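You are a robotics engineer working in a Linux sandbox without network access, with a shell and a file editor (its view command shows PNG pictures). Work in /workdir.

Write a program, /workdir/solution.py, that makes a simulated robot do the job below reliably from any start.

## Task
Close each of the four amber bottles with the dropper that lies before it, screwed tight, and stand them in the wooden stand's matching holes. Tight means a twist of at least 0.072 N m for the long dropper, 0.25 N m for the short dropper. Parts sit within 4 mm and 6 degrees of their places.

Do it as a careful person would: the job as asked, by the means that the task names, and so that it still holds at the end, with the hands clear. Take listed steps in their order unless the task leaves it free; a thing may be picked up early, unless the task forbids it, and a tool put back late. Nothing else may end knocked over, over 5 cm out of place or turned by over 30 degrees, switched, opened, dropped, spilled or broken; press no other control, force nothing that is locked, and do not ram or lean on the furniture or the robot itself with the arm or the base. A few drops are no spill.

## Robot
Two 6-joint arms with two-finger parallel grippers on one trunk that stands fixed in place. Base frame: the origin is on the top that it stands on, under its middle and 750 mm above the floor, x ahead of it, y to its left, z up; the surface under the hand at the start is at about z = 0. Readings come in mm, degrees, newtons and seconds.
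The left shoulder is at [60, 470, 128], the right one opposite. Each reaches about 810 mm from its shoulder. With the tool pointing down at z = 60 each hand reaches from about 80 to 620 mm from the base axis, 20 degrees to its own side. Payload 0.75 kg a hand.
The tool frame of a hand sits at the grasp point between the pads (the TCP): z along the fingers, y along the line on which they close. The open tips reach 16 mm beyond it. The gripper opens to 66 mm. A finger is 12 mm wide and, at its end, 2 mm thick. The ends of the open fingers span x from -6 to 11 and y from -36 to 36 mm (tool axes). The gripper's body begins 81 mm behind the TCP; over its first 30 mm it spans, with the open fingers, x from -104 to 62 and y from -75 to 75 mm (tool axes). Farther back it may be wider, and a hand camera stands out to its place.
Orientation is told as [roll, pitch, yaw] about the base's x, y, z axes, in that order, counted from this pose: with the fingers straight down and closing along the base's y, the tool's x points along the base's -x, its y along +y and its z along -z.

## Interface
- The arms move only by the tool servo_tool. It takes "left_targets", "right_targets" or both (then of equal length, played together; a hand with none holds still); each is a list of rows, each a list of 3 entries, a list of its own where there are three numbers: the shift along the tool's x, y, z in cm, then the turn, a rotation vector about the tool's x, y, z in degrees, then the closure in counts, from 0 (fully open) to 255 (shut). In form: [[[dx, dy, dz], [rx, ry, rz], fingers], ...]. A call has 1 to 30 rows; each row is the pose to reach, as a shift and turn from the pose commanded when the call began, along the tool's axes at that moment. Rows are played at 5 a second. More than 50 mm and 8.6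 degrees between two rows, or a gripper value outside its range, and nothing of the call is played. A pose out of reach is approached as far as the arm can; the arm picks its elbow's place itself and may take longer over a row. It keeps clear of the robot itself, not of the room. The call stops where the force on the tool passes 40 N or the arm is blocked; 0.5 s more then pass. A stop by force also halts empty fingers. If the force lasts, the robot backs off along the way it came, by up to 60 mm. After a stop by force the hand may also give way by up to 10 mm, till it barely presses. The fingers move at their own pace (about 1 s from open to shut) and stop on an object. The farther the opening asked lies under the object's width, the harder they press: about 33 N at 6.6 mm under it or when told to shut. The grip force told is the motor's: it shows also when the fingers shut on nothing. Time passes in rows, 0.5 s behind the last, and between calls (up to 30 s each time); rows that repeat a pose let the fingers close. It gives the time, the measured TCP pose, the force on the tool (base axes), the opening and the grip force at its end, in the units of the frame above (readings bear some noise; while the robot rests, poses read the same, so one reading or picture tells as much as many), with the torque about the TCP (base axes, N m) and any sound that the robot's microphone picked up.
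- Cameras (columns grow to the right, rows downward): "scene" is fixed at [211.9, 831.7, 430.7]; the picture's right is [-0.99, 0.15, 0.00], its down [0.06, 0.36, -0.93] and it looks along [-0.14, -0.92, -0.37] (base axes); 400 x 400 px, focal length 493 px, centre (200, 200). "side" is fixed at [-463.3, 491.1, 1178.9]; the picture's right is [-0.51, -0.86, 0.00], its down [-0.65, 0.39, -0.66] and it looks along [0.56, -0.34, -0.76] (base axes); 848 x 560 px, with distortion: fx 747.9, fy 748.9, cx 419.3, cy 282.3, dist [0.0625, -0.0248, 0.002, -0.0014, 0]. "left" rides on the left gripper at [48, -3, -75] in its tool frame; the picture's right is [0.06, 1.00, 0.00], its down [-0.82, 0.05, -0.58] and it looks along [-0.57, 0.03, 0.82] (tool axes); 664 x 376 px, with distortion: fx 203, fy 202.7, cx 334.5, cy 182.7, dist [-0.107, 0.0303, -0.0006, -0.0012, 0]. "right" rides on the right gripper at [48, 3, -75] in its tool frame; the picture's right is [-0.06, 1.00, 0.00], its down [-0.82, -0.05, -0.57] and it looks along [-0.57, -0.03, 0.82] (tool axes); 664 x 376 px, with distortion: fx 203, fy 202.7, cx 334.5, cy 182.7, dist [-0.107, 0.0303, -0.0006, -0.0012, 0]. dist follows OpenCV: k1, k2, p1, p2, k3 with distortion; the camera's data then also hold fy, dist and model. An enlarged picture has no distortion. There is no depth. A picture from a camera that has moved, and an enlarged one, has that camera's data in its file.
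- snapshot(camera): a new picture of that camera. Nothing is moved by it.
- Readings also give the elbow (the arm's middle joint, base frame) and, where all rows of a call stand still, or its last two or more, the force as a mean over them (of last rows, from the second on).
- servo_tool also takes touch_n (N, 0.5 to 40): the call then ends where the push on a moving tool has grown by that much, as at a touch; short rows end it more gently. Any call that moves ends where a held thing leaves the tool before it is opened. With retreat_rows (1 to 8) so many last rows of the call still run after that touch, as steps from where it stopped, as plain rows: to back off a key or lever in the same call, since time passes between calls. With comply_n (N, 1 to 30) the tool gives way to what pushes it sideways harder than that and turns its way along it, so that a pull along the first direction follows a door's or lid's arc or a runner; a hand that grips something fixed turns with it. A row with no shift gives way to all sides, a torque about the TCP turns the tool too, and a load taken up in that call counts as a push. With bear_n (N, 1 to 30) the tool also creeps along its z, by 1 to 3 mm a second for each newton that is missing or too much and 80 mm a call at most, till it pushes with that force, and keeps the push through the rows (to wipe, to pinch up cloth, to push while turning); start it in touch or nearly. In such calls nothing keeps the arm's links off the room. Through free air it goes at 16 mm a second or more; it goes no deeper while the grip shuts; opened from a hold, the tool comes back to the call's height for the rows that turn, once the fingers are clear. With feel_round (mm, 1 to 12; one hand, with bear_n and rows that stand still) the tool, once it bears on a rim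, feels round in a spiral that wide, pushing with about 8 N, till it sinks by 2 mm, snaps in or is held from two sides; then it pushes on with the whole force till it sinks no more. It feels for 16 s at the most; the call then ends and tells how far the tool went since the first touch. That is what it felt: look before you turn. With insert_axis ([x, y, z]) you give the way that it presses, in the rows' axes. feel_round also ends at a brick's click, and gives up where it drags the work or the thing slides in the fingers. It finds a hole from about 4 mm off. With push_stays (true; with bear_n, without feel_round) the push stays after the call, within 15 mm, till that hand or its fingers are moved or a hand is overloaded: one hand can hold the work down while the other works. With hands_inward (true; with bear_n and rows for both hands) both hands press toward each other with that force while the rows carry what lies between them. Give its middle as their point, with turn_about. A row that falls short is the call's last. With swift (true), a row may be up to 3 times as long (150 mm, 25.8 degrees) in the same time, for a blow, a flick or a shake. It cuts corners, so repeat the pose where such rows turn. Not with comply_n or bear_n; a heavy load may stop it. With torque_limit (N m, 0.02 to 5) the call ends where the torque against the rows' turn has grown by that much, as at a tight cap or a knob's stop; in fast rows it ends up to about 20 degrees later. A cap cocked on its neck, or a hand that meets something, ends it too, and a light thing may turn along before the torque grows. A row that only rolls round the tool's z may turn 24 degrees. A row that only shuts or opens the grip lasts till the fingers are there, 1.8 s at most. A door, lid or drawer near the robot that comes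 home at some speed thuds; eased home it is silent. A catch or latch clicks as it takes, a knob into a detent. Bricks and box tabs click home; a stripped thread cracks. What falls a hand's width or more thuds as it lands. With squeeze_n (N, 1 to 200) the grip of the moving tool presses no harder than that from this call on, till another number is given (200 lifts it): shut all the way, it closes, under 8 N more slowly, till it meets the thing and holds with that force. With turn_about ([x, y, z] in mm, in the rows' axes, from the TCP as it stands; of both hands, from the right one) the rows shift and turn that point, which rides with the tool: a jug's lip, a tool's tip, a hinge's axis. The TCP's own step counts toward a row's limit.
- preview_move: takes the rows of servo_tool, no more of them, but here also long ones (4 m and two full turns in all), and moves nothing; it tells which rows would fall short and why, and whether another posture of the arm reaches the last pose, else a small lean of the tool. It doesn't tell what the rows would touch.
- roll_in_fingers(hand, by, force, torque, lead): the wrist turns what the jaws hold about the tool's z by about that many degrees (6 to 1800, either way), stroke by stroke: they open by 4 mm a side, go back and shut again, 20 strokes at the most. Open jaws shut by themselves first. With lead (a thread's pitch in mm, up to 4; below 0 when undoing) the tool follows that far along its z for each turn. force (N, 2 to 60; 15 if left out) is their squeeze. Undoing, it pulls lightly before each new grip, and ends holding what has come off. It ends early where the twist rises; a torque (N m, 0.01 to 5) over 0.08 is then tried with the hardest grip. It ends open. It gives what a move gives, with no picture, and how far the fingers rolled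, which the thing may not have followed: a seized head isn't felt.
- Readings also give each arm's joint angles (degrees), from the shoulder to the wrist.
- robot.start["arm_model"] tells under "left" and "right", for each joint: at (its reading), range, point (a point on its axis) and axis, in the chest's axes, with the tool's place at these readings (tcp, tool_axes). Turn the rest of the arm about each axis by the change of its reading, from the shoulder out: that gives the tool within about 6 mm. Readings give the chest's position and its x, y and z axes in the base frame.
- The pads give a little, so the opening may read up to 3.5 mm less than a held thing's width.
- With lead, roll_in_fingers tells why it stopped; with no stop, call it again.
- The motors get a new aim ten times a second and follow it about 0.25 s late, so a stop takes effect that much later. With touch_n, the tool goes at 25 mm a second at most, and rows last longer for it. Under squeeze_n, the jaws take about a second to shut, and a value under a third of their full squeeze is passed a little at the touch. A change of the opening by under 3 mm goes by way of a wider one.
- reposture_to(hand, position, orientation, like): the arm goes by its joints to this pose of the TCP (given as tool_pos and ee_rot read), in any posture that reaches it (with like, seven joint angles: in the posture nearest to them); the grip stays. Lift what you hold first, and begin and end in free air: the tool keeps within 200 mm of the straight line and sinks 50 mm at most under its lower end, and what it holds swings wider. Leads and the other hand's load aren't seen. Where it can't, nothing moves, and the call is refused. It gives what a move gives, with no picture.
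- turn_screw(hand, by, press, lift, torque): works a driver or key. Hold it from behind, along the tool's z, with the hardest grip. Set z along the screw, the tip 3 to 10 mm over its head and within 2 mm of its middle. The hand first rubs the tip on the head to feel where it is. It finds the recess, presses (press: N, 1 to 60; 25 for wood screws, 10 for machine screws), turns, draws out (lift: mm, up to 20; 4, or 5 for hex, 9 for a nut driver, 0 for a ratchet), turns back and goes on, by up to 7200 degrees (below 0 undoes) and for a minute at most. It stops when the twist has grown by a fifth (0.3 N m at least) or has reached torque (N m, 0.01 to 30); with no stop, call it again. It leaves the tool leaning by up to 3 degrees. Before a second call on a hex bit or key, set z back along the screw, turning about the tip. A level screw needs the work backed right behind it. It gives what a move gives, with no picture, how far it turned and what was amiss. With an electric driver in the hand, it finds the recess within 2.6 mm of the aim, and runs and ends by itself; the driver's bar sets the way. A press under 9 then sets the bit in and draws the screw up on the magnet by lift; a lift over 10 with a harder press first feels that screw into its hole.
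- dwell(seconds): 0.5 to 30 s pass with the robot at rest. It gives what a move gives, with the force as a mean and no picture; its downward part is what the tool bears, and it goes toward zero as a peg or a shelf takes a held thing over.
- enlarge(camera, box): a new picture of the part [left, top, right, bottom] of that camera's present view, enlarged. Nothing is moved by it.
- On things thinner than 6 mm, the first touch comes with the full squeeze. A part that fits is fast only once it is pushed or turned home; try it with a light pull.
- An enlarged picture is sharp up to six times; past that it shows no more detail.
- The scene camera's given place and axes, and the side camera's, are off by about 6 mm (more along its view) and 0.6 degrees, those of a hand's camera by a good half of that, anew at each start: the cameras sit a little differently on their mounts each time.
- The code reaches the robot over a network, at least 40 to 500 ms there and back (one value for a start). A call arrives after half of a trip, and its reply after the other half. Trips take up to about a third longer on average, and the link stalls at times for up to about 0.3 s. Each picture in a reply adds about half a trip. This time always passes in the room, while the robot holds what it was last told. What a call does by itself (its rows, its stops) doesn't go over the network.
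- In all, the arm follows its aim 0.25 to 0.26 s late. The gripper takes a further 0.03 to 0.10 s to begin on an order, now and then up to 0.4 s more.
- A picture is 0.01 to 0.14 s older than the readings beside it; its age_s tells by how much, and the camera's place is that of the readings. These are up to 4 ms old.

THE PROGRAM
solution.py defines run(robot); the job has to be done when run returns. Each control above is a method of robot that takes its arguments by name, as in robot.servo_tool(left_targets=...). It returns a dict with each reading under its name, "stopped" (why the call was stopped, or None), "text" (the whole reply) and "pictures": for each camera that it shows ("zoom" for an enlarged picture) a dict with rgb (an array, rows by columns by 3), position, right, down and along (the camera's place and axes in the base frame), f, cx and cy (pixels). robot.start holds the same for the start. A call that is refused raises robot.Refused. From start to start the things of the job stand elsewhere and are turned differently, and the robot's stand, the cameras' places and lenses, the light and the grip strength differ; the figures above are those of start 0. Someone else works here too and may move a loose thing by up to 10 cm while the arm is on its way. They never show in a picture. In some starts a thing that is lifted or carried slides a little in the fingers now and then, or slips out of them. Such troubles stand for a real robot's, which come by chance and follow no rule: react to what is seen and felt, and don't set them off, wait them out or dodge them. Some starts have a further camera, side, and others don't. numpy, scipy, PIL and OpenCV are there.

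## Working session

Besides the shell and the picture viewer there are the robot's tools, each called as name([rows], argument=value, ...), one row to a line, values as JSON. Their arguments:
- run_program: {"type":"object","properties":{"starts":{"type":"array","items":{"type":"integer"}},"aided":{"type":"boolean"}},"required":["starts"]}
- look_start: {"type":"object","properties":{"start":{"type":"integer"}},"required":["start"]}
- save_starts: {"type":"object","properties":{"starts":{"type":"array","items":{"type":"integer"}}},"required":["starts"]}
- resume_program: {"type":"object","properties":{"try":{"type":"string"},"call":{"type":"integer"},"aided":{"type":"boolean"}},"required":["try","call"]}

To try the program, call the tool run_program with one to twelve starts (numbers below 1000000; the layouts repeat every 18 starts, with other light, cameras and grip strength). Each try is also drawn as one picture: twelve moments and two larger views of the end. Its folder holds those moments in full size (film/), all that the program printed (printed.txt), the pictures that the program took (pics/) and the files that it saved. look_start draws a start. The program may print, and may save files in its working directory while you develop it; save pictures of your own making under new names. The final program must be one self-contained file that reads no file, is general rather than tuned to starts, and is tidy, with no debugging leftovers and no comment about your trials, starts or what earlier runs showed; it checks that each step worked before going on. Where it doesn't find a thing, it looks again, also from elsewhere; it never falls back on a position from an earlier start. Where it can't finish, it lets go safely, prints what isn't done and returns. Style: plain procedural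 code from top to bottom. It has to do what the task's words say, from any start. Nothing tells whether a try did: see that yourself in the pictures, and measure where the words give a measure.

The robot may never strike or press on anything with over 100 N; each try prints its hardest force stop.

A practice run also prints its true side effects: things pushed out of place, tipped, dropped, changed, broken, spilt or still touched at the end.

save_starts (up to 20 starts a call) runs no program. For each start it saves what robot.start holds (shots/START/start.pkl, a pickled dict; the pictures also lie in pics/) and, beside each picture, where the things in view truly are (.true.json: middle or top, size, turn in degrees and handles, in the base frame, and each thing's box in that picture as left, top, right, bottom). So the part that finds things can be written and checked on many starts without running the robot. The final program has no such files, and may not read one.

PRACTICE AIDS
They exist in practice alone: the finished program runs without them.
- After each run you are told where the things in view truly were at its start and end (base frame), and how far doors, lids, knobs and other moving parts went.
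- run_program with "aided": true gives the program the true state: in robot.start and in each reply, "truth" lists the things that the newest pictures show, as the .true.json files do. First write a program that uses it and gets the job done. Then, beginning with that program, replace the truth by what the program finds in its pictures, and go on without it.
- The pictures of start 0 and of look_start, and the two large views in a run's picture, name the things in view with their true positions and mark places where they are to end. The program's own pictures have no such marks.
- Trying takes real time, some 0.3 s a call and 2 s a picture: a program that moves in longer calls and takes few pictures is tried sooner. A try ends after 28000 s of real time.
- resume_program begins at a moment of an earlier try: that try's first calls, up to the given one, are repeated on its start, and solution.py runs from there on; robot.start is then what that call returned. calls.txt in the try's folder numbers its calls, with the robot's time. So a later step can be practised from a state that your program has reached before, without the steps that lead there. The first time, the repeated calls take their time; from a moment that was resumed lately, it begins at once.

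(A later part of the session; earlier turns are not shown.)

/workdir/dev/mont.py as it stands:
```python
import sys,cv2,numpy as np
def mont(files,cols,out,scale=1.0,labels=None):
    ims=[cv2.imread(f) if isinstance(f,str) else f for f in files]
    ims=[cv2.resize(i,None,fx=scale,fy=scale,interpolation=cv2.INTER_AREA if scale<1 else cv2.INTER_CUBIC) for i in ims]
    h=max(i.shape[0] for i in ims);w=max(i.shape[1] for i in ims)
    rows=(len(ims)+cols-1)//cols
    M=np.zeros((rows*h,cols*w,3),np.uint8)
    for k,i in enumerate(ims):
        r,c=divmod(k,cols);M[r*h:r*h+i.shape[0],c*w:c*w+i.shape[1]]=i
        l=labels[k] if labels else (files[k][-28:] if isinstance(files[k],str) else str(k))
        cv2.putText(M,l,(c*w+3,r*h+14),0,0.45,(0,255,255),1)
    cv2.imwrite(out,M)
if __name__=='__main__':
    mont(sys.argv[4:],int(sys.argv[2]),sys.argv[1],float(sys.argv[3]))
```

run_program(starts=[1,2,5,8,13,15], aided=true)

```text
start 1: the program ran to its end; ended at 257 s after 143 calls; force stops 0; side effects: bottle large is still touched; bottle large/cap is still touched; picture: runs/011_start1/film.png
truly, at the start (base frame, mm): large dropper bottle middle [98.0, 310.0, 56.0], turned -158.0 degrees; slim dropper bottle middle [266.0, 245.0, 29.0], turned 87.0 degrees; squat dropper bottle middle [406.0, 10.0, 28.0], turned 168.0 degrees; squat dropper bottle middle [245.0, -72.0, 28.0], turned 147.0 degrees; long dropper middle [220.0, 323.0, 8.0], turned -116.0 degrees; short dropper middle [380.0, 272.0, 10.0], turned -136.0 degrees; short dropper middle [362.0, 186.0, 10.0], turned -106.0 degrees; short dropper middle [284.0, -4.0, 10.0], turned -106.0 degrees; perfume cap middle [513.0, 284.0, 159.0], turned -82.0 degrees; deodorant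 cap middle [509.0, 108.0, 100.0], turned -94.0 degrees; perfume bottle middle [513.0, 284.0, 111.0], turned -82.0 degrees; roll-on deodorant middle [509.0, 108.0, 57.0], turned -94.0 degrees; swivel mirror middle [596.0, 269.0, 239.0], turned to 124.1 degrees (shut 0.0, open 180.0); organiser lid middle [543.0, 268.0, 121.0], turned to -0.0 degrees (shut 0.0, open 67.0); organiser top drawer middle [546.0, 269.0, 80.0], slid to 0.0 (shut 0.0, open 140.0); wooden bottle stand middle [400.0, -260.0, 12.0], turned -90.0 degrees
truly, at the end (base frame, mm): large dropper bottle middle [268.0, 38.0, 137.0], turned -141.0 degrees; slim dropper bottle middle [266.0, 245.0, 29.0], turned 87.0 degrees; squat dropper bottle middle [406.0, 10.0, 28.0], turned 168.0 degrees; squat dropper bottle middle [245.0, -72.0, 28.0], turned 147.0 degrees; long dropper middle [271.0, 36.0, 174.0], turned 97.0 degrees; short dropper middle [380.0, 272.0, 10.0], turned -136.0 degrees; short dropper middle [362.0, 186.0, 10.0], turned -106.0 degrees; short dropper middle [284.0, -4.0, 10.0], turned -106.0 degrees; deodorant cap middle [509.0, 108.0, 100.0], turned -94.0 degrees; roll-on deodorant middle [509.0, 108.0, 57.0], turned -94.0 degrees; perfume cap middle [513.0, 284.0, 159.0], turned -82.0 degrees; perfume bottle middle [513.0, 284.0, 111.0], turned -82.0 degrees; organiser lid middle [543.0, 268.0, 121.0], turned to -0.0 degrees (shut 0.0, open 67.0); organiser top drawer middle [546.0, 269.0, 80.0], slid to 0.0 (shut 0.0, open 140.0); wooden bottle stand middle [400.0, -260.0, 12.0], turned -90.0 degrees; organiser bottom drawer middle [545.0, 269.0, 23.0], slid to 0.0 (shut 0.0, open 140.0)
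truly, parts that move: swivel mirror turns from 0 (shut) to 180 (open) degrees: 124.1 at the start, 124.1 to 124.1 on the way, 124.1 at the end; organiser lid turns from 0 (shut) to 67 (open) degrees: -0 at the start, -0 to -0 on the way, -0 at the end; organiser top drawer slides from 0 (shut) to 140 (open) mm: 0 at the start, 0 to 0 on the way, 0 at the end; oil pump slides from 0 (shut) to 15 (open) mm: -0 at the start, -0 to -0 on the way, -0 at the end; kitchen scale tare button slides from 0 (shut) to 2 (open) mm: -0 at the start, -0 to -0 on the way, -0 at the end; organiser bottom drawer slides from 0 (shut) to 140 (open) mm: 0 at the start, 0 to 0 on the way, 0 at the end
the stem and the neck are not seen clearly
the stem and the neck are not seen clearly

start 2: the program ran to its end; ended at 1432 s after 824 calls; force stops 0; side effects: none; picture: runs/011_start2/film.png
truly, at the start (base frame, mm): large dropper bottle middle [186.0, 357.0, 56.0], turned -68.0 degrees; slim dropper bottle middle [332.0, 443.0, 29.0], turned 111.0 degrees; squat dropper bottle middle [177.0, -15.0, 28.0], turned -178.0 degrees; squat dropper bottle middle [385.0, -140.0, 28.0], turned -145.0 degrees; long dropper middle [280.0, 299.0, 8.0], turned -85.0 degrees; short dropper middle [305.0, 228.0, 10.0], turned -127.0 degrees; short dropper middle [253.0, 114.0, 10.0], turned -106.0 degrees; short dropper middle [341.0, -64.0, 10.0], turned -127.0 degrees; deodorant cap middle [459.0, 8.0, 100.0], turned -94.0 degrees; roll-on deodorant middle [459.0, 8.0, 57.0], turned -94.0 degrees; perfume cap middle [463.0, 184.0, 159.0], turned -82.0 degrees; swivel mirror middle [546.0, 169.0, 239.0], turned to 124.1 degrees (shut 0.0, open 180.0); perfume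 bottle middle [463.0, 184.0, 111.0], turned -82.0 degrees; organiser lid middle [493.0, 168.0, 121.0], turned to -0.0 degrees (shut 0.0, open 67.0); organiser top drawer middle [496.0, 169.0, 80.0], slid to 0.0 (shut 0.0, open 140.0); make-up organiser middle [505.0, 168.0, 129.0], turned -90.0 degrees
truly, at the end (base frame, mm): large dropper bottle middle [354.0, -283.0, 62.0], turned -71.0 degrees; slim dropper bottle middle [355.0, -335.0, 35.0], turned 118.0 degrees; squat dropper bottle middle [355.0, -384.0, 34.0], turned -156.0 degrees; squat dropper bottle middle [356.0, -434.0, 34.0], turned -61.0 degrees; long dropper middle [354.0, -283.0, 79.0], turned 27.0 degrees; short dropper middle [355.0, -335.0, 52.0], turned 32.0 degrees; short dropper middle [355.0, -384.0, 52.0], turned 19.0 degrees; short dropper middle [356.0, -434.0, 51.0], turned 67.0 degrees; wooden bottle stand middle [354.0, -358.0, 12.0], turned -89.0 degrees; glass stirring rod middle [215.0, -500.0, 3.0], turned -82.0 degrees; small beaker middle [350.0, -550.0, 34.0], turned -60.0 degrees; oil pump middle [511.0, -520.0, 183.0], slid to -0.0 (shut 0.0, open 15.0); perfume cap middle [463.0, 184.0, 159.0], turned -82.0 degrees; perfume bottle middle [463.0, 184.0, 111.0], turned -82.0 degrees; jojoba pump bottle middle [525.0, -520.0, 80.0], turned -90.0 degrees; organiser lid middle [493.0, 168.0, 121.0], turned to -0.0 degrees (shut 0.0, open 67.0)
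truly, parts that move: swivel mirror turns from 0 (shut) to 180 (open) degrees: 124.1 at the start, 124.1 to 124.1 on the way, 124.1 at the end; organiser lid turns from 0 (shut) to 67 (open) degrees: -0 at the start, -0 to -0 on the way, -0 at the end; organiser top drawer slides from 0 (shut) to 140 (open) mm: 0 at the start, 0 to 0 on the way, 0 at the end; oil pump slides from 0 (shut) to 15 (open) mm: -0 at the start, -0 to -0 on the way, -0 at the end; organiser bottom drawer slides from 0 (shut) to 140 (open) mm: 0 at the start, 0 to 0 on the way, 0 at the end
the stem does not line up with the neck

start 5: the program ran to its end; ended at 1351 s after 776 calls; force stops 0; side effects: bottle squat/cap is still touched; bottle squat/cap does not stay where it was left; bottle squat does not stay where it was left; picture: runs/011_start5/film.png
truly, at the start (base frame, mm): large dropper bottle middle [272.0, 415.0, 56.0], turned -14.0 degrees; slim dropper bottle middle [96.0, 198.0, 29.0], turned -99.0 degrees; squat dropper bottle middle [352.0, 62.0, 28.0], turned -83.0 degrees; squat dropper bottle middle [101.0, 59.0, 28.0], turned 48.0 degrees; long dropper middle [267.0, 348.0, 8.0], turned -114.0 degrees; short dropper middle [226.0, 205.0, 10.0], turned -99.0 degrees; short dropper middle [271.0, 93.0, 10.0], turned -116.0 degrees; short dropper middle [169.0, -104.0, 10.0], turned -103.0 degrees; deodorant cap middle [459.0, 8.0, 100.0], turned -94.0 degrees; roll-on deodorant middle [459.0, 8.0, 57.0], turned -94.0 degrees; perfume cap middle [463.0, 184.0, 159.0], turned -82.0 degrees; organiser lid middle [493.0, 168.0, 121.0], turned to -0.0 degrees (shut 0.0, open 67.0); perfume bottle middle [463.0, 184.0, 111.0], turned -82.0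 degrees; swivel mirror middle [546.0, 169.0, 239.0], turned to 124.1 degrees (shut 0.0, open 180.0); organiser top drawer middle [496.0, 169.0, 80.0], slid to 0.0 (shut 0.0, open 140.0); make-up organiser middle [504.0, 168.0, 129.0], turned -90.0 degrees
truly, at the end (base frame, mm): large dropper bottle middle [351.0, -284.0, 62.0], turned -54.0 degrees; slim dropper bottle middle [352.0, -336.0, 35.0], turned -72.0 degrees; squat dropper bottle middle [352.0, -386.0, 34.0], turned -104.0 degrees; squat dropper bottle middle [352.0, -435.0, 51.0], turned 45.0 degrees; long dropper middle [351.0, -284.0, 79.0], turned 9.0 degrees; short dropper middle [352.0, -336.0, 52.0], turned 14.0 degrees; short dropper middle [352.0, -386.0, 51.0], turned 9.0 degrees; short dropper middle [353.0, -436.0, 68.0], turned 67.0 degrees; wooden bottle stand middle [351.0, -359.0, 12.0], turned -90.0 degrees; small beaker middle [350.0, -550.0, 34.0], turned -60.0 degrees; glass stirring rod middle [215.0, -500.0, 3.0], turned -82.0 degrees; jojoba pump bottle middle [525.0, -520.0, 80.0], turned -90.0 degrees; oil pump middle [512.0, -520.0, 183.0], slid to -0.0 (shut 0.0, open 15.0); perfume cap middle [463.0, 184.0, 159.0], turned -82.0 degrees; small funnel middle [448.0, -653.0, 25.0], turned -50.0 degrees; perfume bottle middle [463.0, 184.0, 111.0], turned -82.0 degrees
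truly, parts that move: organiser lid turns from 0 (shut) to 67 (open) degrees: -0 at the start, -0 to -0 on the way, -0 at the end; swivel mirror turns from 0 (shut) to 180 (open) degrees: 124.1 at the start, 124.1 to 124.1 on the way, 124.1 at the end; organiser top drawer slides from 0 (shut) to 140 (open) mm: 0 at the start, 0 to 0 on the way, 0 at the end; oil pump slides from 0 (shut) to 15 (open) mm: -0 at the start, -0 to -0 on the way, -0 at the end; organiser bottom drawer slides from 0 (shut) to 140 (open) mm: 0 at the start, 0 to 0 on the way, 0 at the end
the squat bottle has not gone into its hole
the squat bottle has not gone into its hole

start 8: the program ran to its end; ended at 1055 s after 698 calls; force stops 0; side effects: bottle squat/cap is still touched; picture: runs/011_start8/film.png
truly, at the start (base frame, mm): large dropper bottle middle [255.0, 432.0, 56.0], turned 7.0 degrees; slim dropper bottle middle [65.0, 278.0, 29.0], turned 47.0 degrees; squat dropper bottle middle [83.0, 54.0, 28.0], turned -139.0 degrees; squat dropper bottle middle [119.0, -148.0, 28.0], turned -115.0 degrees; long dropper middle [228.0, 318.0, 8.0], turned -73.0 degrees; short dropper middle [214.0, 158.0, 10.0], turned -85.0 degrees; short dropper middle [171.0, 61.0, 10.0], turned -90.0 degrees; short dropper middle [136.0, -94.0, 10.0], turned -133.0 degrees; deodorant cap middle [409.0, 8.0, 100.0], turned -94.0 degrees; roll-on deodorant middle [409.0, 8.0, 57.0], turned -94.0 degrees; perfume cap middle [413.0, 184.0, 159.0], turned -82.0 degrees; organiser lid middle [443.0, 168.0, 121.0], turned to -0.0 degrees (shut 0.0, open 67.0); perfume bottle middle [413.0, 184.0, 111.0], turned -82.0 degrees; organiser top drawer middle [446.0, 169.0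, 80.0], slid to 0.0 (shut 0.0, open 140.0); swivel mirror middle [496.0, 169.0, 239.0], turned to 124.1 degrees (shut 0.0, open 180.0); make-up organiser middle [454.0, 168.0, 129.0], turned -90.0 degrees
truly, at the end (base frame, mm): large dropper bottle middle [302.0, -281.0, 61.0], turned -35.0 degrees; slim dropper bottle middle [303.0, -333.0, 35.0], turned 86.0 degrees; squat dropper bottle middle [302.0, -379.0, 51.0], turned 140.0 degrees; squat dropper bottle middle [119.0, -148.0, 28.0], turned -115.0 degrees; long dropper middle [302.0, -281.0, 79.0], turned 26.0 degrees; short dropper middle [303.0, -333.0, 52.0], turned 28.0 degrees; short dropper middle [303.0, -381.0, 69.0], turned 85.0 degrees; short dropper middle [136.0, -94.0, 10.0], turned -133.0 degrees; wooden bottle stand middle [303.0, -357.0, 12.0], turned -90.0 degrees; small beaker middle [300.0, -550.0, 34.0], turned -60.0 degrees; perfume cap middle [413.0, 184.0, 159.0], turned -82.0 degrees; glass stirring rod middle [165.0, -500.0, 3.0], turned -82.0 degrees; perfume bottle middle [413.0, 184.0, 111.0], turned -82.0 degrees; jojoba pump bottle middle [475.0, -520.0, 80.0], turned -90.0 degrees; oil pump middle [462.0, -520.0, 183.0], slid to -0.0 (shut 0.0, open 15.0); organiser lid middle [443.0, 168.0, 121.0], turned to -0.0 degrees (shut 0.0, open 67.0)
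truly, parts that move: organiser lid turns from 0 (shut) to 67 (open) degrees: -0 at the start, -0 to -0 on the way, -0 at the end; organiser top drawer slides from 0 (shut) to 140 (open) mm: 0 at the start, 0 to 0 on the way, 0 at the end; swivel mirror turns from 0 (shut) to 180 (open) degrees: 124.1 at the start, 124.1 to 124.1 on the way, 124.1 at the end; oil pump slides from 0 (shut) to 15 (open) mm: -0 at the start, -0 to -0 on the way, -0 at the end; organiser bottom drawer slides from 0 (shut) to 140 (open) mm: 0 at the start, 0 to 0 on the way, 0 at the end
the squat bottle has not gone into its hole
the squat bottle has not gone into its hole

start 13: the program ran to its end; ended at 346 s after 224 calls; force stops 0; side effects: bottle large is still touched; bottle large/cap is still touched; picture: runs/011_start13/film.png
truly, at the start (base frame, mm): large dropper bottle middle [185.0, 246.0, 56.0], turned 177.0 degrees; slim dropper bottle middle [352.0, 447.0, 29.0], turned 161.0 degrees; squat dropper bottle middle [304.0, -90.0, 28.0], turned 112.0 degrees; squat dropper bottle middle [412.0, -29.0, 28.0], turned -124.0 degrees; long dropper middle [248.0, 365.0, 8.0], turned -82.0 degrees; short dropper middle [285.0, 256.0, 10.0], turned -156.0 degrees; short dropper middle [197.0, 56.0, 10.0], turned -81.0 degrees; short dropper middle [332.0, 30.0, 10.0], turned -89.0 degrees; perfume cap middle [513.0, 234.0, 159.0], turned -82.0 degrees; perfume bottle middle [513.0, 234.0, 111.0], turned -82.0 degrees; deodorant cap middle [509.0, 58.0, 100.0], turned -94.0 degrees; organiser lid middle [543.0, 218.0, 121.0], turned to -0.0 degrees (shut 0.0, open 67.0); swivel mirror middle [596.0, 219.0, 239.0], turned to 124.1 degrees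 (shut 0.0, open 180.0); organiser top drawer middle [546.0, 219.0, 80.0], slid to 0.0 (shut 0.0, open 140.0); roll-on deodorant middle [509.0, 58.0, 57.0], turned -94.0 degrees; make-up organiser middle [554.0, 218.0, 129.0], turned -90.0 degrees
truly, at the end (base frame, mm): large dropper bottle middle [260.0, 38.0, 144.0], turned 178.0 degrees; slim dropper bottle middle [352.0, 447.0, 29.0], turned 161.0 degrees; squat dropper bottle middle [304.0, -90.0, 28.0], turned 112.0 degrees; squat dropper bottle middle [412.0, -29.0, 28.0], turned -124.0 degrees; long dropper middle [271.0, 44.0, 263.0], turned 87.0 degrees; short dropper middle [285.0, 256.0, 10.0], turned -156.0 degrees; short dropper middle [197.0, 56.0, 10.0], turned -81.0 degrees; short dropper middle [332.0, 30.0, 10.0], turned -89.0 degrees; deodorant cap middle [509.0, 58.0, 100.0], turned -94.0 degrees; roll-on deodorant middle [509.0, 58.0, 57.0], turned -94.0 degrees; perfume cap middle [513.0, 234.0, 159.0], turned -82.0 degrees; perfume bottle middle [513.0, 234.0, 111.0], turned -82.0 degrees; organiser lid middle [543.0, 218.0, 121.0], turned to -0.0 degrees (shut 0.0, open 67.0); organiser top drawer middle [546.0, 219.0, 80.0], slid to 0.0 (shut 0.0, open 140.0); organiser bottom drawer middle [545.0, 219.0, 23.0], slid to 0.0 (shut 0.0, open 140.0); make-up organiser middle [554.0, 218.0, 129.0], turned -90.0 degrees
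truly, parts that move: organiser lid turns from 0 (shut) to 67 (open) degrees: -0 at the start, -0 to -0 on the way, -0 at the end; swivel mirror turns from 0 (shut) to 180 (open) degrees: 124.1 at the start, 124.1 to 124.1 on the way, 124.1 at the end; organiser top drawer slides from 0 (shut) to 140 (open) mm: 0 at the start, 0 to 0 on the way, 0 at the end; oil pump slides from 0 (shut) to 15 (open) mm: -0 at the start, -0 to -0 on the way, -0 at the end; organiser bottom drawer slides from 0 (shut) to 140 (open) mm: 0 at the start, 0 to 0 on the way, 0 at the end
the collar does not go over the neck
the stem and the neck are not seen clearly

start 15: the program ran to its end; ended at 1434 s after 924 calls; force stops 0; side effects: bottle squat/cap is still touched; picture: runs/011_start15/film.png
truly, at the start (base frame, mm): large dropper bottle middle [222.0, 493.0, 56.0], turned -74.0 degrees; slim dropper bottle middle [148.0, 63.0, 29.0], turned -100.0 degrees; squat dropper bottle middle [252.0, 264.0, 28.0], turned 36.0 degrees; squat dropper bottle middle [288.0, 5.0, 28.0], turned -29.0 degrees; long dropper middle [275.0, 397.0, 8.0], turned -103.0 degrees; short dropper middle [207.0, 172.0, 10.0], turned -85.0 degrees; short dropper middle [353.0, 156.0, 10.0], turned -107.0 degrees; short dropper middle [364.0, -8.0, 10.0], turned -121.0 degrees; oil pump middle [562.0, -470.0, 183.0], slid to -0.0 (shut 0.0, open 15.0); small beaker middle [400.0, -500.0, 34.0], turned -60.0 degrees; perfume cap middle [513.0, 234.0, 159.0], turned -82.0 degrees; jojoba pump bottle middle [575.0, -470.0, 80.0], turned -90.0 degrees; perfume bottle middle [513.0, 234.0, 111.0], turned -82.0 degrees; glass stirring rod middle [265.0, -450.0, 3.0], turned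 -82.0 degrees; wooden bottle stand middle [400.0, -310.0, 12.0], turned -90.0 degrees; small funnel middle [498.0, -603.0, 25.0], turned -50.0 degrees
truly, at the end (base frame, mm): large dropper bottle middle [402.0, -234.0, 62.0], turned -93.0 degrees; slim dropper bottle middle [402.0, -285.0, 35.0], turned -84.0 degrees; squat dropper bottle middle [402.0, -335.0, 34.0], turned 27.0 degrees; squat dropper bottle middle [404.0, -383.0, 52.0], turned -1.0 degrees; long dropper middle [402.0, -234.0, 79.0], turned 18.0 degrees; short dropper middle [402.0, -285.0, 52.0], turned 17.0 degrees; short dropper middle [402.0, -335.0, 51.0], turned 11.0 degrees; short dropper middle [404.0, -383.0, 69.0], turned 69.0 degrees; wooden bottle stand middle [402.0, -309.0, 12.0], turned -90.0 degrees; small beaker middle [400.0, -500.0, 34.0], turned -60.0 degrees; glass stirring rod middle [265.0, -450.0, 3.0], turned -82.0 degrees; jojoba pump bottle middle [575.0, -470.0, 80.0], turned -90.0 degrees; oil pump middle [562.0, -470.0, 183.0], slid to -0.0 (shut 0.0, open 15.0); small funnel middle [498.0, -603.0, 25.0], turned -50.0 degrees; perfume cap middle [513.0, 234.0, 159.0], turned -82.0 degrees; perfume bottle middle [513.0, 234.0, 111.0], turned -82.0 degrees
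truly, parts that move: oil pump slides from 0 (shut) to 15 (open) mm: -0 at the start, -0 to -0 on the way, -0 at the end; organiser lid turns from 0 (shut) to 67 (open) degrees: -0 at the start, -0 to -0 on the way, -0 at the end; swivel mirror turns from 0 (shut) to 180 (open) degrees: 124.1 at the start, 124.1 to 124.1 on the way, 124.1 at the end; organiser top drawer slides from 0 (shut) to 140 (open) mm: 0 at the start, 0 to 0 on the way, 0 at the end; organiser bottom drawer slides from 0 (shut) to 140 (open) mm: 0 at the start, 0 to 0 on the way, 0 at the end; kitchen scale tare button slides from 0 (shut) to 2 (open) mm: -0 at the start, -0 to -0 on the way, -0 at the end
the collar does not go over the neck
the slim bottle has not gone into its hole
the collar does not go over the neck
the squat bottle is not where it was
the squat bottle has not gone into its hole
```

```bash
cd /workdir && sed -n '/===== 0/,/===== 2/p' runs/011_start2/dbg.txt | cut -c1-175 | grep -v 'at grasp\|sight \|side \|travel' | head -150
```

```text
[70 148s] ===== 0 large
[71 152s] pick left large 0 0 18.0
[82 168s] gripped left 16.1
[96 196s] gripped right 38.2
[100 203s] pick left cap 0 10 16.5
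[108 216s] gripped left 20.3
[111 220s] held right 0.58 [-2.2 -0.5  1.2] [-0.2  1.8 -0. ] <large err [-2.7  5.1  4.3] tilt 0.4/2> <large err [-2.5  4.6  5.4] tilt 1.5/2>
[118 238s]  stem right 0.38 0.58 [0.2 1.5] [ 0. -0.  1.]
[119 238s]  stem left 0.48 0.51 [-4.5 -5.4] [ 0.  -1.7 -7.9]
[119 238s] line up [-0.2 -4.6  0.1] [-1.4 -5.3  0.1] rise -3.01 [-1.3 -3.  -1.8] 104.07 <gap 108.4 xy [-3. -2.] tilt 1/1 yaw 173>
[122 242s]  stem right 0.36 0.63 [ 0. -0.] [0.  0.  0.6]
[123 242s]  stem left 0.47 0.38 [0.2 0.3] [-0.   0.4 -1.9]
[123 242s] line up [-0.   0.2 -0. ] [ 0.   0.3 -0. ] rise -2.12 [-1.3 -3.2 -1.8] 105.14 <gap 109.4 xy [-2.  4.] tilt 1/1 yaw 172>
[126 247s]  stem right 0.41 0.67 [0.2 0.3] [-0.   0.1  0.5]
[127 247s]  stem left 0.33 0.42 [-0.3 -0.5] [ 0.   0.9 -4.2]
[127 247s] line up [-0.2 -0.2  0. ] [-0.3 -0.4  0. ] rise -4.12 [-1.5 -3.9 -5.9] 27.82 <gap 27.4 xy [-2.  0.] tilt 1/1 yaw 173>
[127 247s] OFFSET [2.0, 0, 0]
[131 255s] over lip 4.57 <gap 3.4 xy [1. 1.] tilt 1/1 yaw 172>
[132 257s]  seat 1 0.46 [ 0.1 -0.4] <gap -0.6 xy [1. 0.] tilt 2/1 yaw 172>
[133 258s]  seat 2 0.4 [-0.6 -0.6] <gap -0.6 xy [0. 0.] tilt 2/1 yaw 172>
[134 259s]  seat 3 -0.05 [-1.3  1.5] <gap -1.6 xy [ 0. -1.] tilt 2/1 yaw 173>
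[135 261s]  seat 4 -3.59 [-0.7  0.6] <gap -4.6 xy [ 0. -1.] tilt 1/1 yaw 173>
[136 262s]  seat 5 -4.41 [-0.2  0.9] <gap -4.6 xy [0. 0.] tilt 2/1 yaw 173>
[137 264s]  seat 6 -5.19 [0.2 1.2] <gap -5.6 xy [-1.  0.] tilt 1/1 yaw 173>
[138 265s]  seat 7 -7.28 [0.3 1.3] <gap -7.6 xy [-1.  0.] tilt 1/1 yaw 173>
[139 267s] OFFSET [-1, -2.2, 0]
[143 272s] over lip 2.78 <gap 1.4 xy [-2. -2.] tilt 1/1 yaw 173>
[144 274s]  seat 1 0.16 [-0.4  0.1] <gap -0.6 xy [-1. -2.] tilt 2/1 yaw 172>
[145 276s]  seat 2 0.59 [-0.1 -0.2] <gap -0.6 xy [-2. -3.] tilt 2/1 yaw 173>
[146 277s]  seat 3 0.21 [-0.3 -0.1] <gap -0.6 xy [-2. -2.] tilt 2/1 yaw 171>
[147 279s]  seat 4 0.28 [-0.2 -0.1] <gap -0.6 xy [-1. -2.] tilt 2/1 yaw 173>
[148 280s]  seat 5 0.33 [-0.3 -0.1] <gap -0.6 xy [-2. -2.] tilt 2/1 yaw 173>
[149 281s]  seat 6 0.09 [-0.  -0.1] <gap -0.6 xy [-1. -2.] tilt 2/1 yaw 173>
[150 283s]  seat 7 -5.99 [ 2.3 -1. ] <gap -6.6 xy [0. 0.] tilt 1/1 yaw 172>
[151 285s] OFFSET none
[154 289s] over lip 3.06 <gap 3.4 xy [-1.  1.] tilt 2/1 yaw 173>
[155 291s]  seat 1 -8.79 [ 0.4 -0.6] <gap -9.6 xy [0. 0.] tilt 1/1 yaw 172>
[156 292s] down -8.88 <gap -9.6 xy [0. 0.] tilt 1/1 yaw 172>
[158 295s] released <gap -9.6 xy [0. 0.] tilt 1/1 yaw 172>
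[165 308s] cap 0.93 [ 1.   2.5 -0.3] 0.69 <long  err [-1.2  1.5  1.4] tilt 0.7/1> <gap -9.6 xy [0. 0.] tilt 1/1 yaw 172>
[168 312s]   near 0.94 [-0.2  0.2 10.6] [0.3 0.2 9.6]
[170 321s] stroke 239.83 0.03 20.7 <gap -11.6 xy [0. 0.] tilt 1/1 yaw 51>
[174 327s] cap 0.96 [-0.2 -0.1 -1.9] 0.59 <long  err [-1.4  2.1  0.9] tilt 1.0/1> <gap -11.6 xy [ 0. -1.] tilt 1/1 yaw 51>
[179 334s]   near 0.94 [-1.9  0.2 11.2] [-1.3  0.1 10.4]
[181 343s] STOP stopped in row 25 (left hand): the torque grew by the amount asked; the commanded pose is now the measured one
[181 343s] stroke 446.12 -0.18 20.5 <gap -13.6 xy [0. 0.] tilt 1/1 yaw 258>
[185 349s] cap 0.93 [ 0.3  0.4 -1.5] 0.33 <long  err [-1.3  2.2  1.2] tilt 0.8/1> <gap -12.6 xy [ 0. -1.] tilt 1/1 yaw 258>
[188 353s]   near 0.95 [-0.3  0.2 10.3] [0.  0.3 9.1]
[190 356s]  tighten -119.13 0.18 20.0 32.4 <gap -12.6 xy [ 0. -1.] tilt 1/1 yaw 259>
[191 358s]  tighten -116.99 0.17 20.0 33.1 <gap -12.6 xy [0. 0.] tilt 1/1 yaw 261>
[192 360s]  tighten -115.11 0.16 20.0 33.0 <gap -12.6 xy [0. 0.] tilt 1/1 yaw 263>
[193 361s]  tighten -114.54 0.41 20.5 32.9 <gap -13.6 xy [0. 0.] tilt 1/1 yaw 263>
[201 371s] TIGHT 0.4 <gap -13.6 xy [-1.  0.] tilt 1/1 yaw 263>
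[202 373s]   more -112.23 0.36 -0.35 20.4 <gap -13.6 xy [ 0. -1.] tilt 1/1 yaw 263>
[203 374s]   more -109.85 0.37 -0.28 20.4 <gap -13.6 xy [0. 0.] tilt 1/1 yaw 263>
[204 376s]   more -108.14 0.36 -0.29 20.4 <gap -13.6 xy [0. 0.] tilt 1/1 yaw 263>
[205 378s]   more -106.22 0.3 -0.26 20.4 <gap -13.6 xy [0. 0.] tilt 1/1 yaw 263>
[206 379s]   more -103.99 0.28 -0.21 20.2 <gap -13.6 xy [0. 0.] tilt 1/1 yaw 263>
[207 381s]   more -101.88 0.26 -0.26 20.1 <gap -13.6 xy [0. 0.] tilt 1/1 yaw 263>
[212 389s] gripped left 19.7
[216 395s] held left 0.75 [ 3.  -0.5  2.4] [-0.3  0.6  0. ] <large err [-2.3  2.8 -4.2] tilt 1.0/1> <large err [-1.1 -0.5 -1.9] tilt 1.3/1>
[218 397s] held left 0.75 [ 0.4 -0.  -0.1] [-0.   0.2 -0. ] <large err [-1.3 -0.1 -1. ] tilt 0.4/1> <large err [-1.  -0.6 -1. ] tilt 0.4/1>
[220 402s]   T large dropper bottle [251.0, 20.0, 56.0] -93.0 0
[221 403s] set down [ 0.4 -3.4 -1.4] <large err [-0.7 -2.3 -1.9] tilt 1.1/0>
[224 412s] pick right large 0 0 18.0
[234 431s] gripped right 20.3
[238 437s] stand [-0.2  1.8  1.7] 159
[240 440s] stand [ 0.   0.2 -0.3] 159
[241 442s] over hole <foot [ 0.  -1.5 23.5] tilt 1>
[242 444s] down 1.51 <foot [ 0.  -1.5  6.5] tilt 1>
[243 446s] down 4.27 <foot [ 1.  -0.5 -0.5] tilt 0>
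[246 449s] stood [ 0.6 -0.6  0.8] <foot [ 1.  -0.5  0.5] tilt 0>
[247 451s] ===== 1 slim
[248 455s] pick left slim -45 0 17.55
[259 472s] gripped left 15.9
[273 500s] gripped right 20.3
[277 508s] pick left cap 0 0 18.0
[285 520s] gripped left 20.3
[288 524s] held right 0.9 [-1.3 -0.1 -1.7] [-0.1 -0.3 -0. ] <slim  err [-2.1  5.1  6. ] tilt 0.1/2> <slim  err [-2.   3.7  4.3] tilt 0.3/2>
[295 541s]  stem right 0.65 0.68 [0.8 1.3] [ 0.  -0.4 -0.8]
[296 541s]  stem left 0.33 0.24 [-2.2 -1.9] [ 0.  -1.3 -6.8]
[296 541s] line up [-0.8 -2.1  0. ] [-1.3 -1.5  0. ] rise -7.16 [ 0.1 -6.7 -3.1] 49.69 <gap 55.4 xy [-2. -2.] tilt 1/2 yaw 3>
[299 546s]  stem right 0.66 0.77 [-0.5 -0.6] [ 0.  -0.5 -0.5]
[300 546s]  stem left 0.36 0.28 [1.  0.8] [ 0.  -0.2 -8.3]
[300 546s] line up [ 0.5  0.9 -0. ] [ 0.6  0.6 -0. ] rise -8.43 [ -0.   -7.6 -11.5] 32.82 <gap 29.4 xy [0. 0.] tilt 3/2 yaw 3>
[300 546s] OFFSET [2.0, 0, 0]
[303 551s] over lip 4.99 <gap 1.4 xy [ 1. -1.] tilt 3/2 yaw 4>
[304 553s]  seat 1 -5.93 [2.2 1.3] <gap -9.6 xy [0. 0.] tilt 1/1 yaw 4>
[305 555s] OFFSET [-1, -2.2, 0]
[309 561s] over lip 4.39 <gap 1.4 xy [ 0. -3.] tilt 1/0 yaw 4>
[310 563s]  seat 1 3.16 [ 1.2 -1.5] <gap -0.6 xy [-1. -3.] tilt 1/1 yaw 4>
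[311 564s]  seat 2 3.23 [ 1.2 -1.6] <gap -0.6 xy [-1. -2.] tilt 2/1 yaw 4>
[312 566s]  seat 3 2.93 [ 1.1 -1.3] <gap -0.6 xy [ 0. -3.] tilt 2/1 yaw 4>
[313 567s]  seat 4 3.22 [ 1.1 -1.2] <gap 0.4 xy [-1. -3.] tilt 1/1 yaw 4>
[314 568s]  seat 5 3.31 [ 1.  -1.3] <gap -0.6 xy [-1. -3.] tilt 1/1 yaw 4>
[315 570s]  seat 6 3.25 [ 1.2 -1.1] <gap 0.4 xy [-1. -2.] tilt 2/1 yaw 5>
[316 571s]  seat 7 3.35 [ 0.8 -1.4] <gap -0.6 xy [-1. -2.] tilt 2/1 yaw 4>
[317 573s]  seat 8 3.26 [ 0.9 -1.4] <gap -0.6 xy [-1. -2.] tilt 2/1 yaw 4>
[318 574s]  seat 9 3.22 [ 1.  -1.5] <gap -0.6 xy [ 0. -2.] tilt 2/1 yaw 4>
[319 576s]  seat 10 3.37 [ 0.6 -1.1] <gap -0.6 xy [-1. -2.] tilt 2/1 yaw 3>
[320 577s]  seat 11 3.25 [ 0.1 -1. ] <gap -0.6 xy [-1. -2.] tilt 1/1 yaw 4>
[321 578s]  seat 12 3.07 [ 0.1 -0.9] <gap 0.4 xy [-1. -2.] tilt 1/1 yaw 4>
[322 580s]  seat 13 2.83 [-2. -1.] <gap -0.6 xy [ 0. -4.] tilt 1/2 yaw 5>
[323 581s]  seat 14 2.91 [-2.1 -1. ] <gap -0.6 xy [-1. -4.] tilt 1/2 yaw 5>
[324 583s]  seat 15 3.08 [-2.  -1.1] <gap -0.6 xy [ 0. -4.] tilt 1/2 yaw 7>
[325 584s]  seat 16 2.9 [-1.6 -1.2] <gap -0.6 xy [ 0. -3.] tilt 1/2 yaw 7>
[326 586s]  seat 17 2.85 [-1.5 -1.5] <gap -0.6 xy [ 0. -3.] tilt 1/2 yaw 7>
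[327 587s]  seat 18 2.93 [-1.1 -0.8] <gap 0.4 xy [-1. -3.] tilt 1/3 yaw 8>
[328 588s]  seat 19 3.19 [-0.4  0.1] <gap -0.6 xy [-3. -2.] tilt 1/3 yaw 7>
[329 590s]  seat 20 2.52 [-0.2  0.5] <gap -0.6 xy [-2. -2.] tilt 1/3 yaw 8>
[330 591s]  seat 21 3.04 [1.1 1. ] <gap -0.6 xy [-3. -1.] tilt 1/3 yaw 7>
[331 592s]  seat 22 3.12 [1.1 1. ] <gap -0.6 xy [-3. -1.] tilt 1/3 yaw 6>
[332 594s]  seat 23 2.91 [1.1 1.2] <gap -0.6 xy [-3. -2.] tilt 1/3 yaw 7>
[333 595s]  seat 24 2.97 [-0.2  1.2] <gap -0.6 xy [-3. -2.] tilt 2/3 yaw 6>
[334 597s]  seat 25 2.82 [-0.5  1.2] <gap -0.6 xy [-3. -2.] tilt 2/3 yaw 6>
[335 598s] the collar does not go over the neck
[336 600s] OFFSET none
[340 606s] over lip 3.63 <gap 0.4 xy [-2. -2.] tilt 2/5 yaw 6>
[341 608s]  seat 1 2.56 [-2.9  2.2] <gap -0.6 xy [-3. -2.] tilt 2/4 yaw 7>
[342 609s]  seat 2 2.79 [-2.5  2.2] <gap -0.6 xy [-3. -2.] tilt 2/4 yaw 7>
[343 610s]  seat 3 2.77 [-2.1  2.2] <gap -0.6 xy [-3. -2.] tilt 1/4 yaw 6>
[344 612s]  seat 4 2.6 [-2.   2.2] <gap -0.6 xy [-3. -2.] tilt 2/4 yaw 7>
[345 613s]  seat 5 2.71 [-2.   2.1] <gap -0.6 xy [-3. -1.] tilt 2/4 yaw 7>
[346 614s]  seat 6 2.83 [-1.   2.4] <gap -0.6 xy [-3.  0.] tilt 2/4 yaw 7>
[347 616s]  seat 7 2.38 [0.6 2. ] <gap -0.6 xy [-3.  1.] tilt 2/3 yaw 6>
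[348 617s]  seat 8 2.19 [0.9 1.4] <gap -0.6 xy [-2.  1.] tilt 3/3 yaw 6>
[349 619s]  seat 9 2.14 [1.2 1.2] <gap -1.6 xy [-2.  1.] tilt 3/3 yaw 5>
[350 620s]  seat 10 1.91 [0.7 1.2] <gap -1.6 xy [-1.  2.] tilt 3/3 yaw 5>
[351 622s]  seat 11 1.97 [0.8 1.3] <gap -1.6 xy [-2.  1.] tilt 3/3 yaw 4>
[352 623s]  seat 12 1.9 [0.1 1.3] <gap -1.6 xy [-1.  1.] tilt 3/3 yaw 5>
[353 624s]  seat 13 1.78 [0.  1.2] <gap -1.6 xy [-1.  0.] tilt 3/3 yaw 5>
[354 626s]  seat 14 -5.65 [-1.3 -0.4] <gap -8.6 xy [ 0. -2.] tilt 2/3 yaw 5>
[355 627s] down -5.96 <gap -9.6 xy [ 0. -1.] tilt 3/3 yaw 5>
[357 630s] released <gap -9.6 xy [ 0. -1.] tilt 2/2 yaw 6>
[364 643s] cap 0.88 [ 1.1  0.3 -0.7] 3.88 <short err [-1.5  1.   1.8] tilt 4.9/5> <gap -9.6 xy [ 0. -1.] tilt 5/5 yaw 6>
[367 647s]   near 0.92 [-0.8  0.6 10.7] [-0.4  0.5  9.1]
[369 658s] stroke 239.66 0.01 21.0 <gap -11.6 xy [-1. -2.] tilt 4/4 yaw 253>
[373 664s] cap 0.89 [-0.3  0.8 -1.4] 2.46 <short err [-1.9  1.2  2.4] tilt 4.2/4> <gap -11.6 xy [ 0. -2.] tilt 4/4 yaw 252>
[378 671s]   near 0.92 [-2.   0.2 10.4] [-1.4 -0.3  8.8]
[380 680s] STOP stopped in row 24 (left hand): the torque grew by the amount asked; the commanded pose is now the measured one
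[380 680s] stroke 424.13 -0.24 20.6 <gap -13.6 xy [ 0. -1.] tilt 4/4 yaw 75>
[384 686s] cap 0.87 [ 0.2  0.3 -1.5] 2.46 <short err [-2.2  0.9  3. ] tilt 4.1/4> <gap -13.6 xy [ 0. -1.] tilt 4/4 yaw 75>
[389 693s]   near 0.93 [-1.1  0.6 13.1] [-0.6  0.3 11.4]
[391 696s]  tighten -120.28 0.17 20.1 32.7 <gap -13.6 xy [ 0. -2.] tilt 4/4 yaw 75>
[392 698s]  tighten -118.66 0.26 20.1 33.1 <gap -13.6 xy [ 0. -2.] tilt 4/4 yaw 77>
[393 700s]  tighten -116.45 0.21 20.1 32.5 <gap -13.6 xy [ 0. -1.] tilt 4/4 yaw 78>
[394 701s]  tighten -114.25 0.16 20.0 32.8 <gap -13.6 xy [ 0. -1.] tilt 4/4 yaw 78>
[395 703s]  tighten -112.74 0.29 20.0 32.8 <gap -13.6 xy [-1. -1.] tilt 4/4 yaw 78>
[396 704s]  tighten -110.83 0.3 20.0 33.3 <gap -13.6 xy [ 0. -1.] tilt 4/4 yaw 80>
[397 706s]  tighten -109.0 0.33 20.0 33.0 <gap -12.6 xy [ 0. -1.] tilt 4/4 yaw 80>
```

```bash
cd /workdir && for s in 1 13; do echo "=== $s"; sed -n '/===== 0/,$p' runs/011_start$s/dbg.txt | cut -c1-175 | grep -v 'at grasp\|sight \|travel\|  T \| seat [0-9][0-9]\| seat [3-9]' | head -42; done; python3 dev/show.py 011_start1 100-143,011_start13:205-224 4 0.5
```

```text
=== 1
[70 137s] ===== 0 large
[71 141s] pick left large 0 0 18.0
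[81 156s] gripped left 16.5
[88 172s] side 0.72 [-0.8  1.6  3.3] <large err [0.5 2.1 0.8] tilt 1.9/1>
[90 174s] side 0.6 [-0.9  1.4  4.4] <large err [0.3 3.  2.1] tilt 2.0/1>
[93 179s] gripped right 38.1
[97 187s] pick left cap 0 0 18.0
[104 198s] gripped left 20.3
[107 201s] held right 0.58 [-0.4 -0.3  1.2] [ 0.1 -0.6  0. ] <large err [-1.2  3.2  2.5] tilt 0.2/2> <large err [-0.7  2.3  3.7] tilt 0.7/2>
[114 219s]  stem right 0.38 0.57 [-0. -1.] [-0.   0.   2.5]
[115 219s]  stem left 0.46 0.4 [-3.5 -3.6] [-0.   0.3 -1.3]
[115 219s] line up [-0.  -3.6  0. ] [ 0.9 -4.   0.1] rise 1.06 [-1.  -6.1 -4.4] 103.86 <gap 105.4 xy [-1. -1.] tilt 2/1 yaw 119>
[117 221s]  stem right 0.41 0.61 [ 0.6 -0.2] [-0.  -0.3  2.8]
[118 221s]  stem left 0.45 0.39 [0.2 0.1] [-0.   0.3  1.5]
[118 221s] line up [-0.6  0.4 -0. ] [ 0.2 -0.   0. ] rise 0.93 [-0.7 -6.2 -4.4] 103.7 <gap 105.4 xy [-2.  3.] tilt 1/1 yaw 118>
[120 225s]  stem right 0.42 0.35 [7.1 7.2] [-0.  -0.1  3.1]
[120 225s] TROUBLE the stem and the neck are not seen clearly
[123 232s] held right 0.62 [-0.2 -0.5  0.6] [ 0.  -0.8  0. ] <large err [-2.1  3.1  2.8] tilt 0.6/2> <large err [-1.5  2.2  3.4] tilt 1.4/2>
[128 240s]  stem right 0.36 0.6 [-0.6 -0. ] [-0.  -0.2  4.6]
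[129 240s]  stem left 0.44 0.39 [-1.  -1.1] [-0.   2.9  0.2]
[129 240s] line up [ 0.5 -1.3  0. ] [-0.  -1.2  0. ] rise -0.96 [-1.  -8.6 -4.4] 102.63 <gap 104.4 xy [-1.  1.] tilt 1/2 yaw 124>
[132 245s]  stem right 0.45 0.37 [12.1 12.1] [-0.   0.1  5. ]
[133 245s]  stem left 0.26 0.34 [0.4 0.3] [ 0.   0.5 -3.1]
[133 245s] line up [-12.    4.7  -0.2] [-12.    4.6  -0.2] rise -16.76 [ 10.9 -13.  -14.2] 34.14 <gap 26.4 xy [-1.  1.] tilt 1/2 yaw 124>
[137 250s]  stem right 0.43 0.39 [11.9 12. ] [-0.  -0.3  4.9]
[138 250s]  stem left 0.28 0.31 [-1.3 -1.4] [ 0.   0.1 -9.5]
[138 250s] line up [-11.8   2.5  -0.1] [-11.9   2.4  -0.1] rise -12.79 [ 14.1 -13.6 -24.2] 33.36 <gap 15.4 xy [ 2. -2.] tilt 1/2 yaw 123>
[143 256s]  stem right 0.41 0.26 [9. 9.] [-0.   0.1  5. ]
[143 256s] TROUBLE the stem and the neck are not seen clearly
[143 256s] real 544.58
=== 13
[70 131s] ===== 0 large
[71 135s] pick left large 0 0 18.0
[83 151s] gripped left 16.6
[90 165s] side 0.78 [-4.  -2.   0.3] <large err [-5.7 -2.   1.1] tilt 1.5/1>
[92 167s] side 0.65 [-3.9 -1.5  0.7] <large err [-5.3 -1.7  1.7] tilt 1.5/1>
[96 174s] gripped right 38.8
[100 181s] pick left cap 0 0 18.0
[107 191s] gripped left 20.6
[110 195s] held right 0.6 [0.3 0.3 1.1] [ 0.3 -0.1 -0. ] <large err [-4.9 -1.6  3.4] tilt 0.2/1> <large err [-5.  -1.3  4.5] tilt 0.4/1>
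[117 211s]  stem right 0.44 0.59 [2.5 3.1] [0.  0.6 1.5]
[118 211s]  stem left 0.57 0.25 [-4.8 -4.9] [ 0.  -4.3 -4.5]
[118 211s] line up [-2.5 -4.1  0. ] [-3.1 -4.1  0. ] rise -7.62 [ 5.8  0.2 -0.9] 102.97 <gap 106.4 xy [-3. -2.] tilt 0/1 yaw 74>
[120 214s]  stem right 0.43 0.64 [0.6 0.5] [0.  0.1 1.2]
[121 214s]  stem left 0.56 0.15 [-0.2 -0.6] [ 0.  -0.5 -7.6]
[121 214s] line up [-0.6  0.1 -0. ] [-0.5 -0.5  0. ] rise -8.53 [ 6.1 -0.1 -0.9] 103.69 <gap 105.4 xy [-1.  1.] tilt 0/1 yaw 74>
[124 218s]  stem right 0.42 0.99 [-0.6 -0.5] [0.  0.1 1.8]
[125 218s]  stem left 0.39 0.25 [-1.1 -1.1] [ 0.   0.7 -8.7]
[125 218s] line up [ 0.6 -1.5  0. ] [ 0.5 -1.4  0. ] rise -7.17 [ 4.6 -0.7 -8.1] 30.86 <gap 25.4 xy [ 0. -1.] tilt 1/1 yaw 75>
[125 218s] OFFSET [2.0, 0, 0]
[129 224s] over lip 4.58 <gap -0.6 xy [2. 1.] tilt 1/1 yaw 74>
[130 226s]  seat 1 -4.53 [-1.   1.8] <gap -9.6 xy [0. 0.] tilt 1/1 yaw 74>
[131 228s]  seat 2 -4.38 [-0.9  2. ] <gap -9.6 xy [0. 0.] tilt 1/1 yaw 75>
[155 256s] the collar does not go over the neck
[156 258s] OFFSET [-1, -2.2, 0]
[160 263s] over lip 5.66 <gap -0.6 xy [ 4. -1.] tilt 3/2 yaw 72>
[161 265s]  seat 1 4.51 [ 0.8 -4.6] <gap -0.6 xy [4. 0.] tilt 2/2 yaw 71>
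[162 266s]  seat 2 4.45 [ 0.7 -4.3] <gap -1.6 xy [3. 0.] tilt 3/2 yaw 72>
[186 295s] the collar does not go over the neck
[187 297s] OFFSET none
[191 302s] over lip 4.63 <gap 0.4 xy [-1. -4.] tilt 0/7 yaw 77>
[192 303s]  seat 1 2.14 [-4.2  1.3] <gap -1.6 xy [ 0. -4.] tilt 1/6 yaw 77>
[193 305s]  seat 2 2.69 [-2.9  1.7] <gap -0.6 xy [ 0. -1.] tilt 1/5 yaw 77>
[217 334s] TROUBLE the collar does not go over the neck
[220 339s] held right 0.08 [ 1.3  1.  -1.4] [ 1.  -1.3  0. ] <large err [-5.4 11.  -0.9] tilt 2.1/33> <large err [-5.4 11.  -2.3] tilt 3.4/33>
[224 346s]  stem right 0.04 0.21 [ 3.8 -0.9] [-0.  -0.6  0. ]
[224 346s] TROUBLE the stem and the neck are not seen clearly
[224 346s] real 798.02
```

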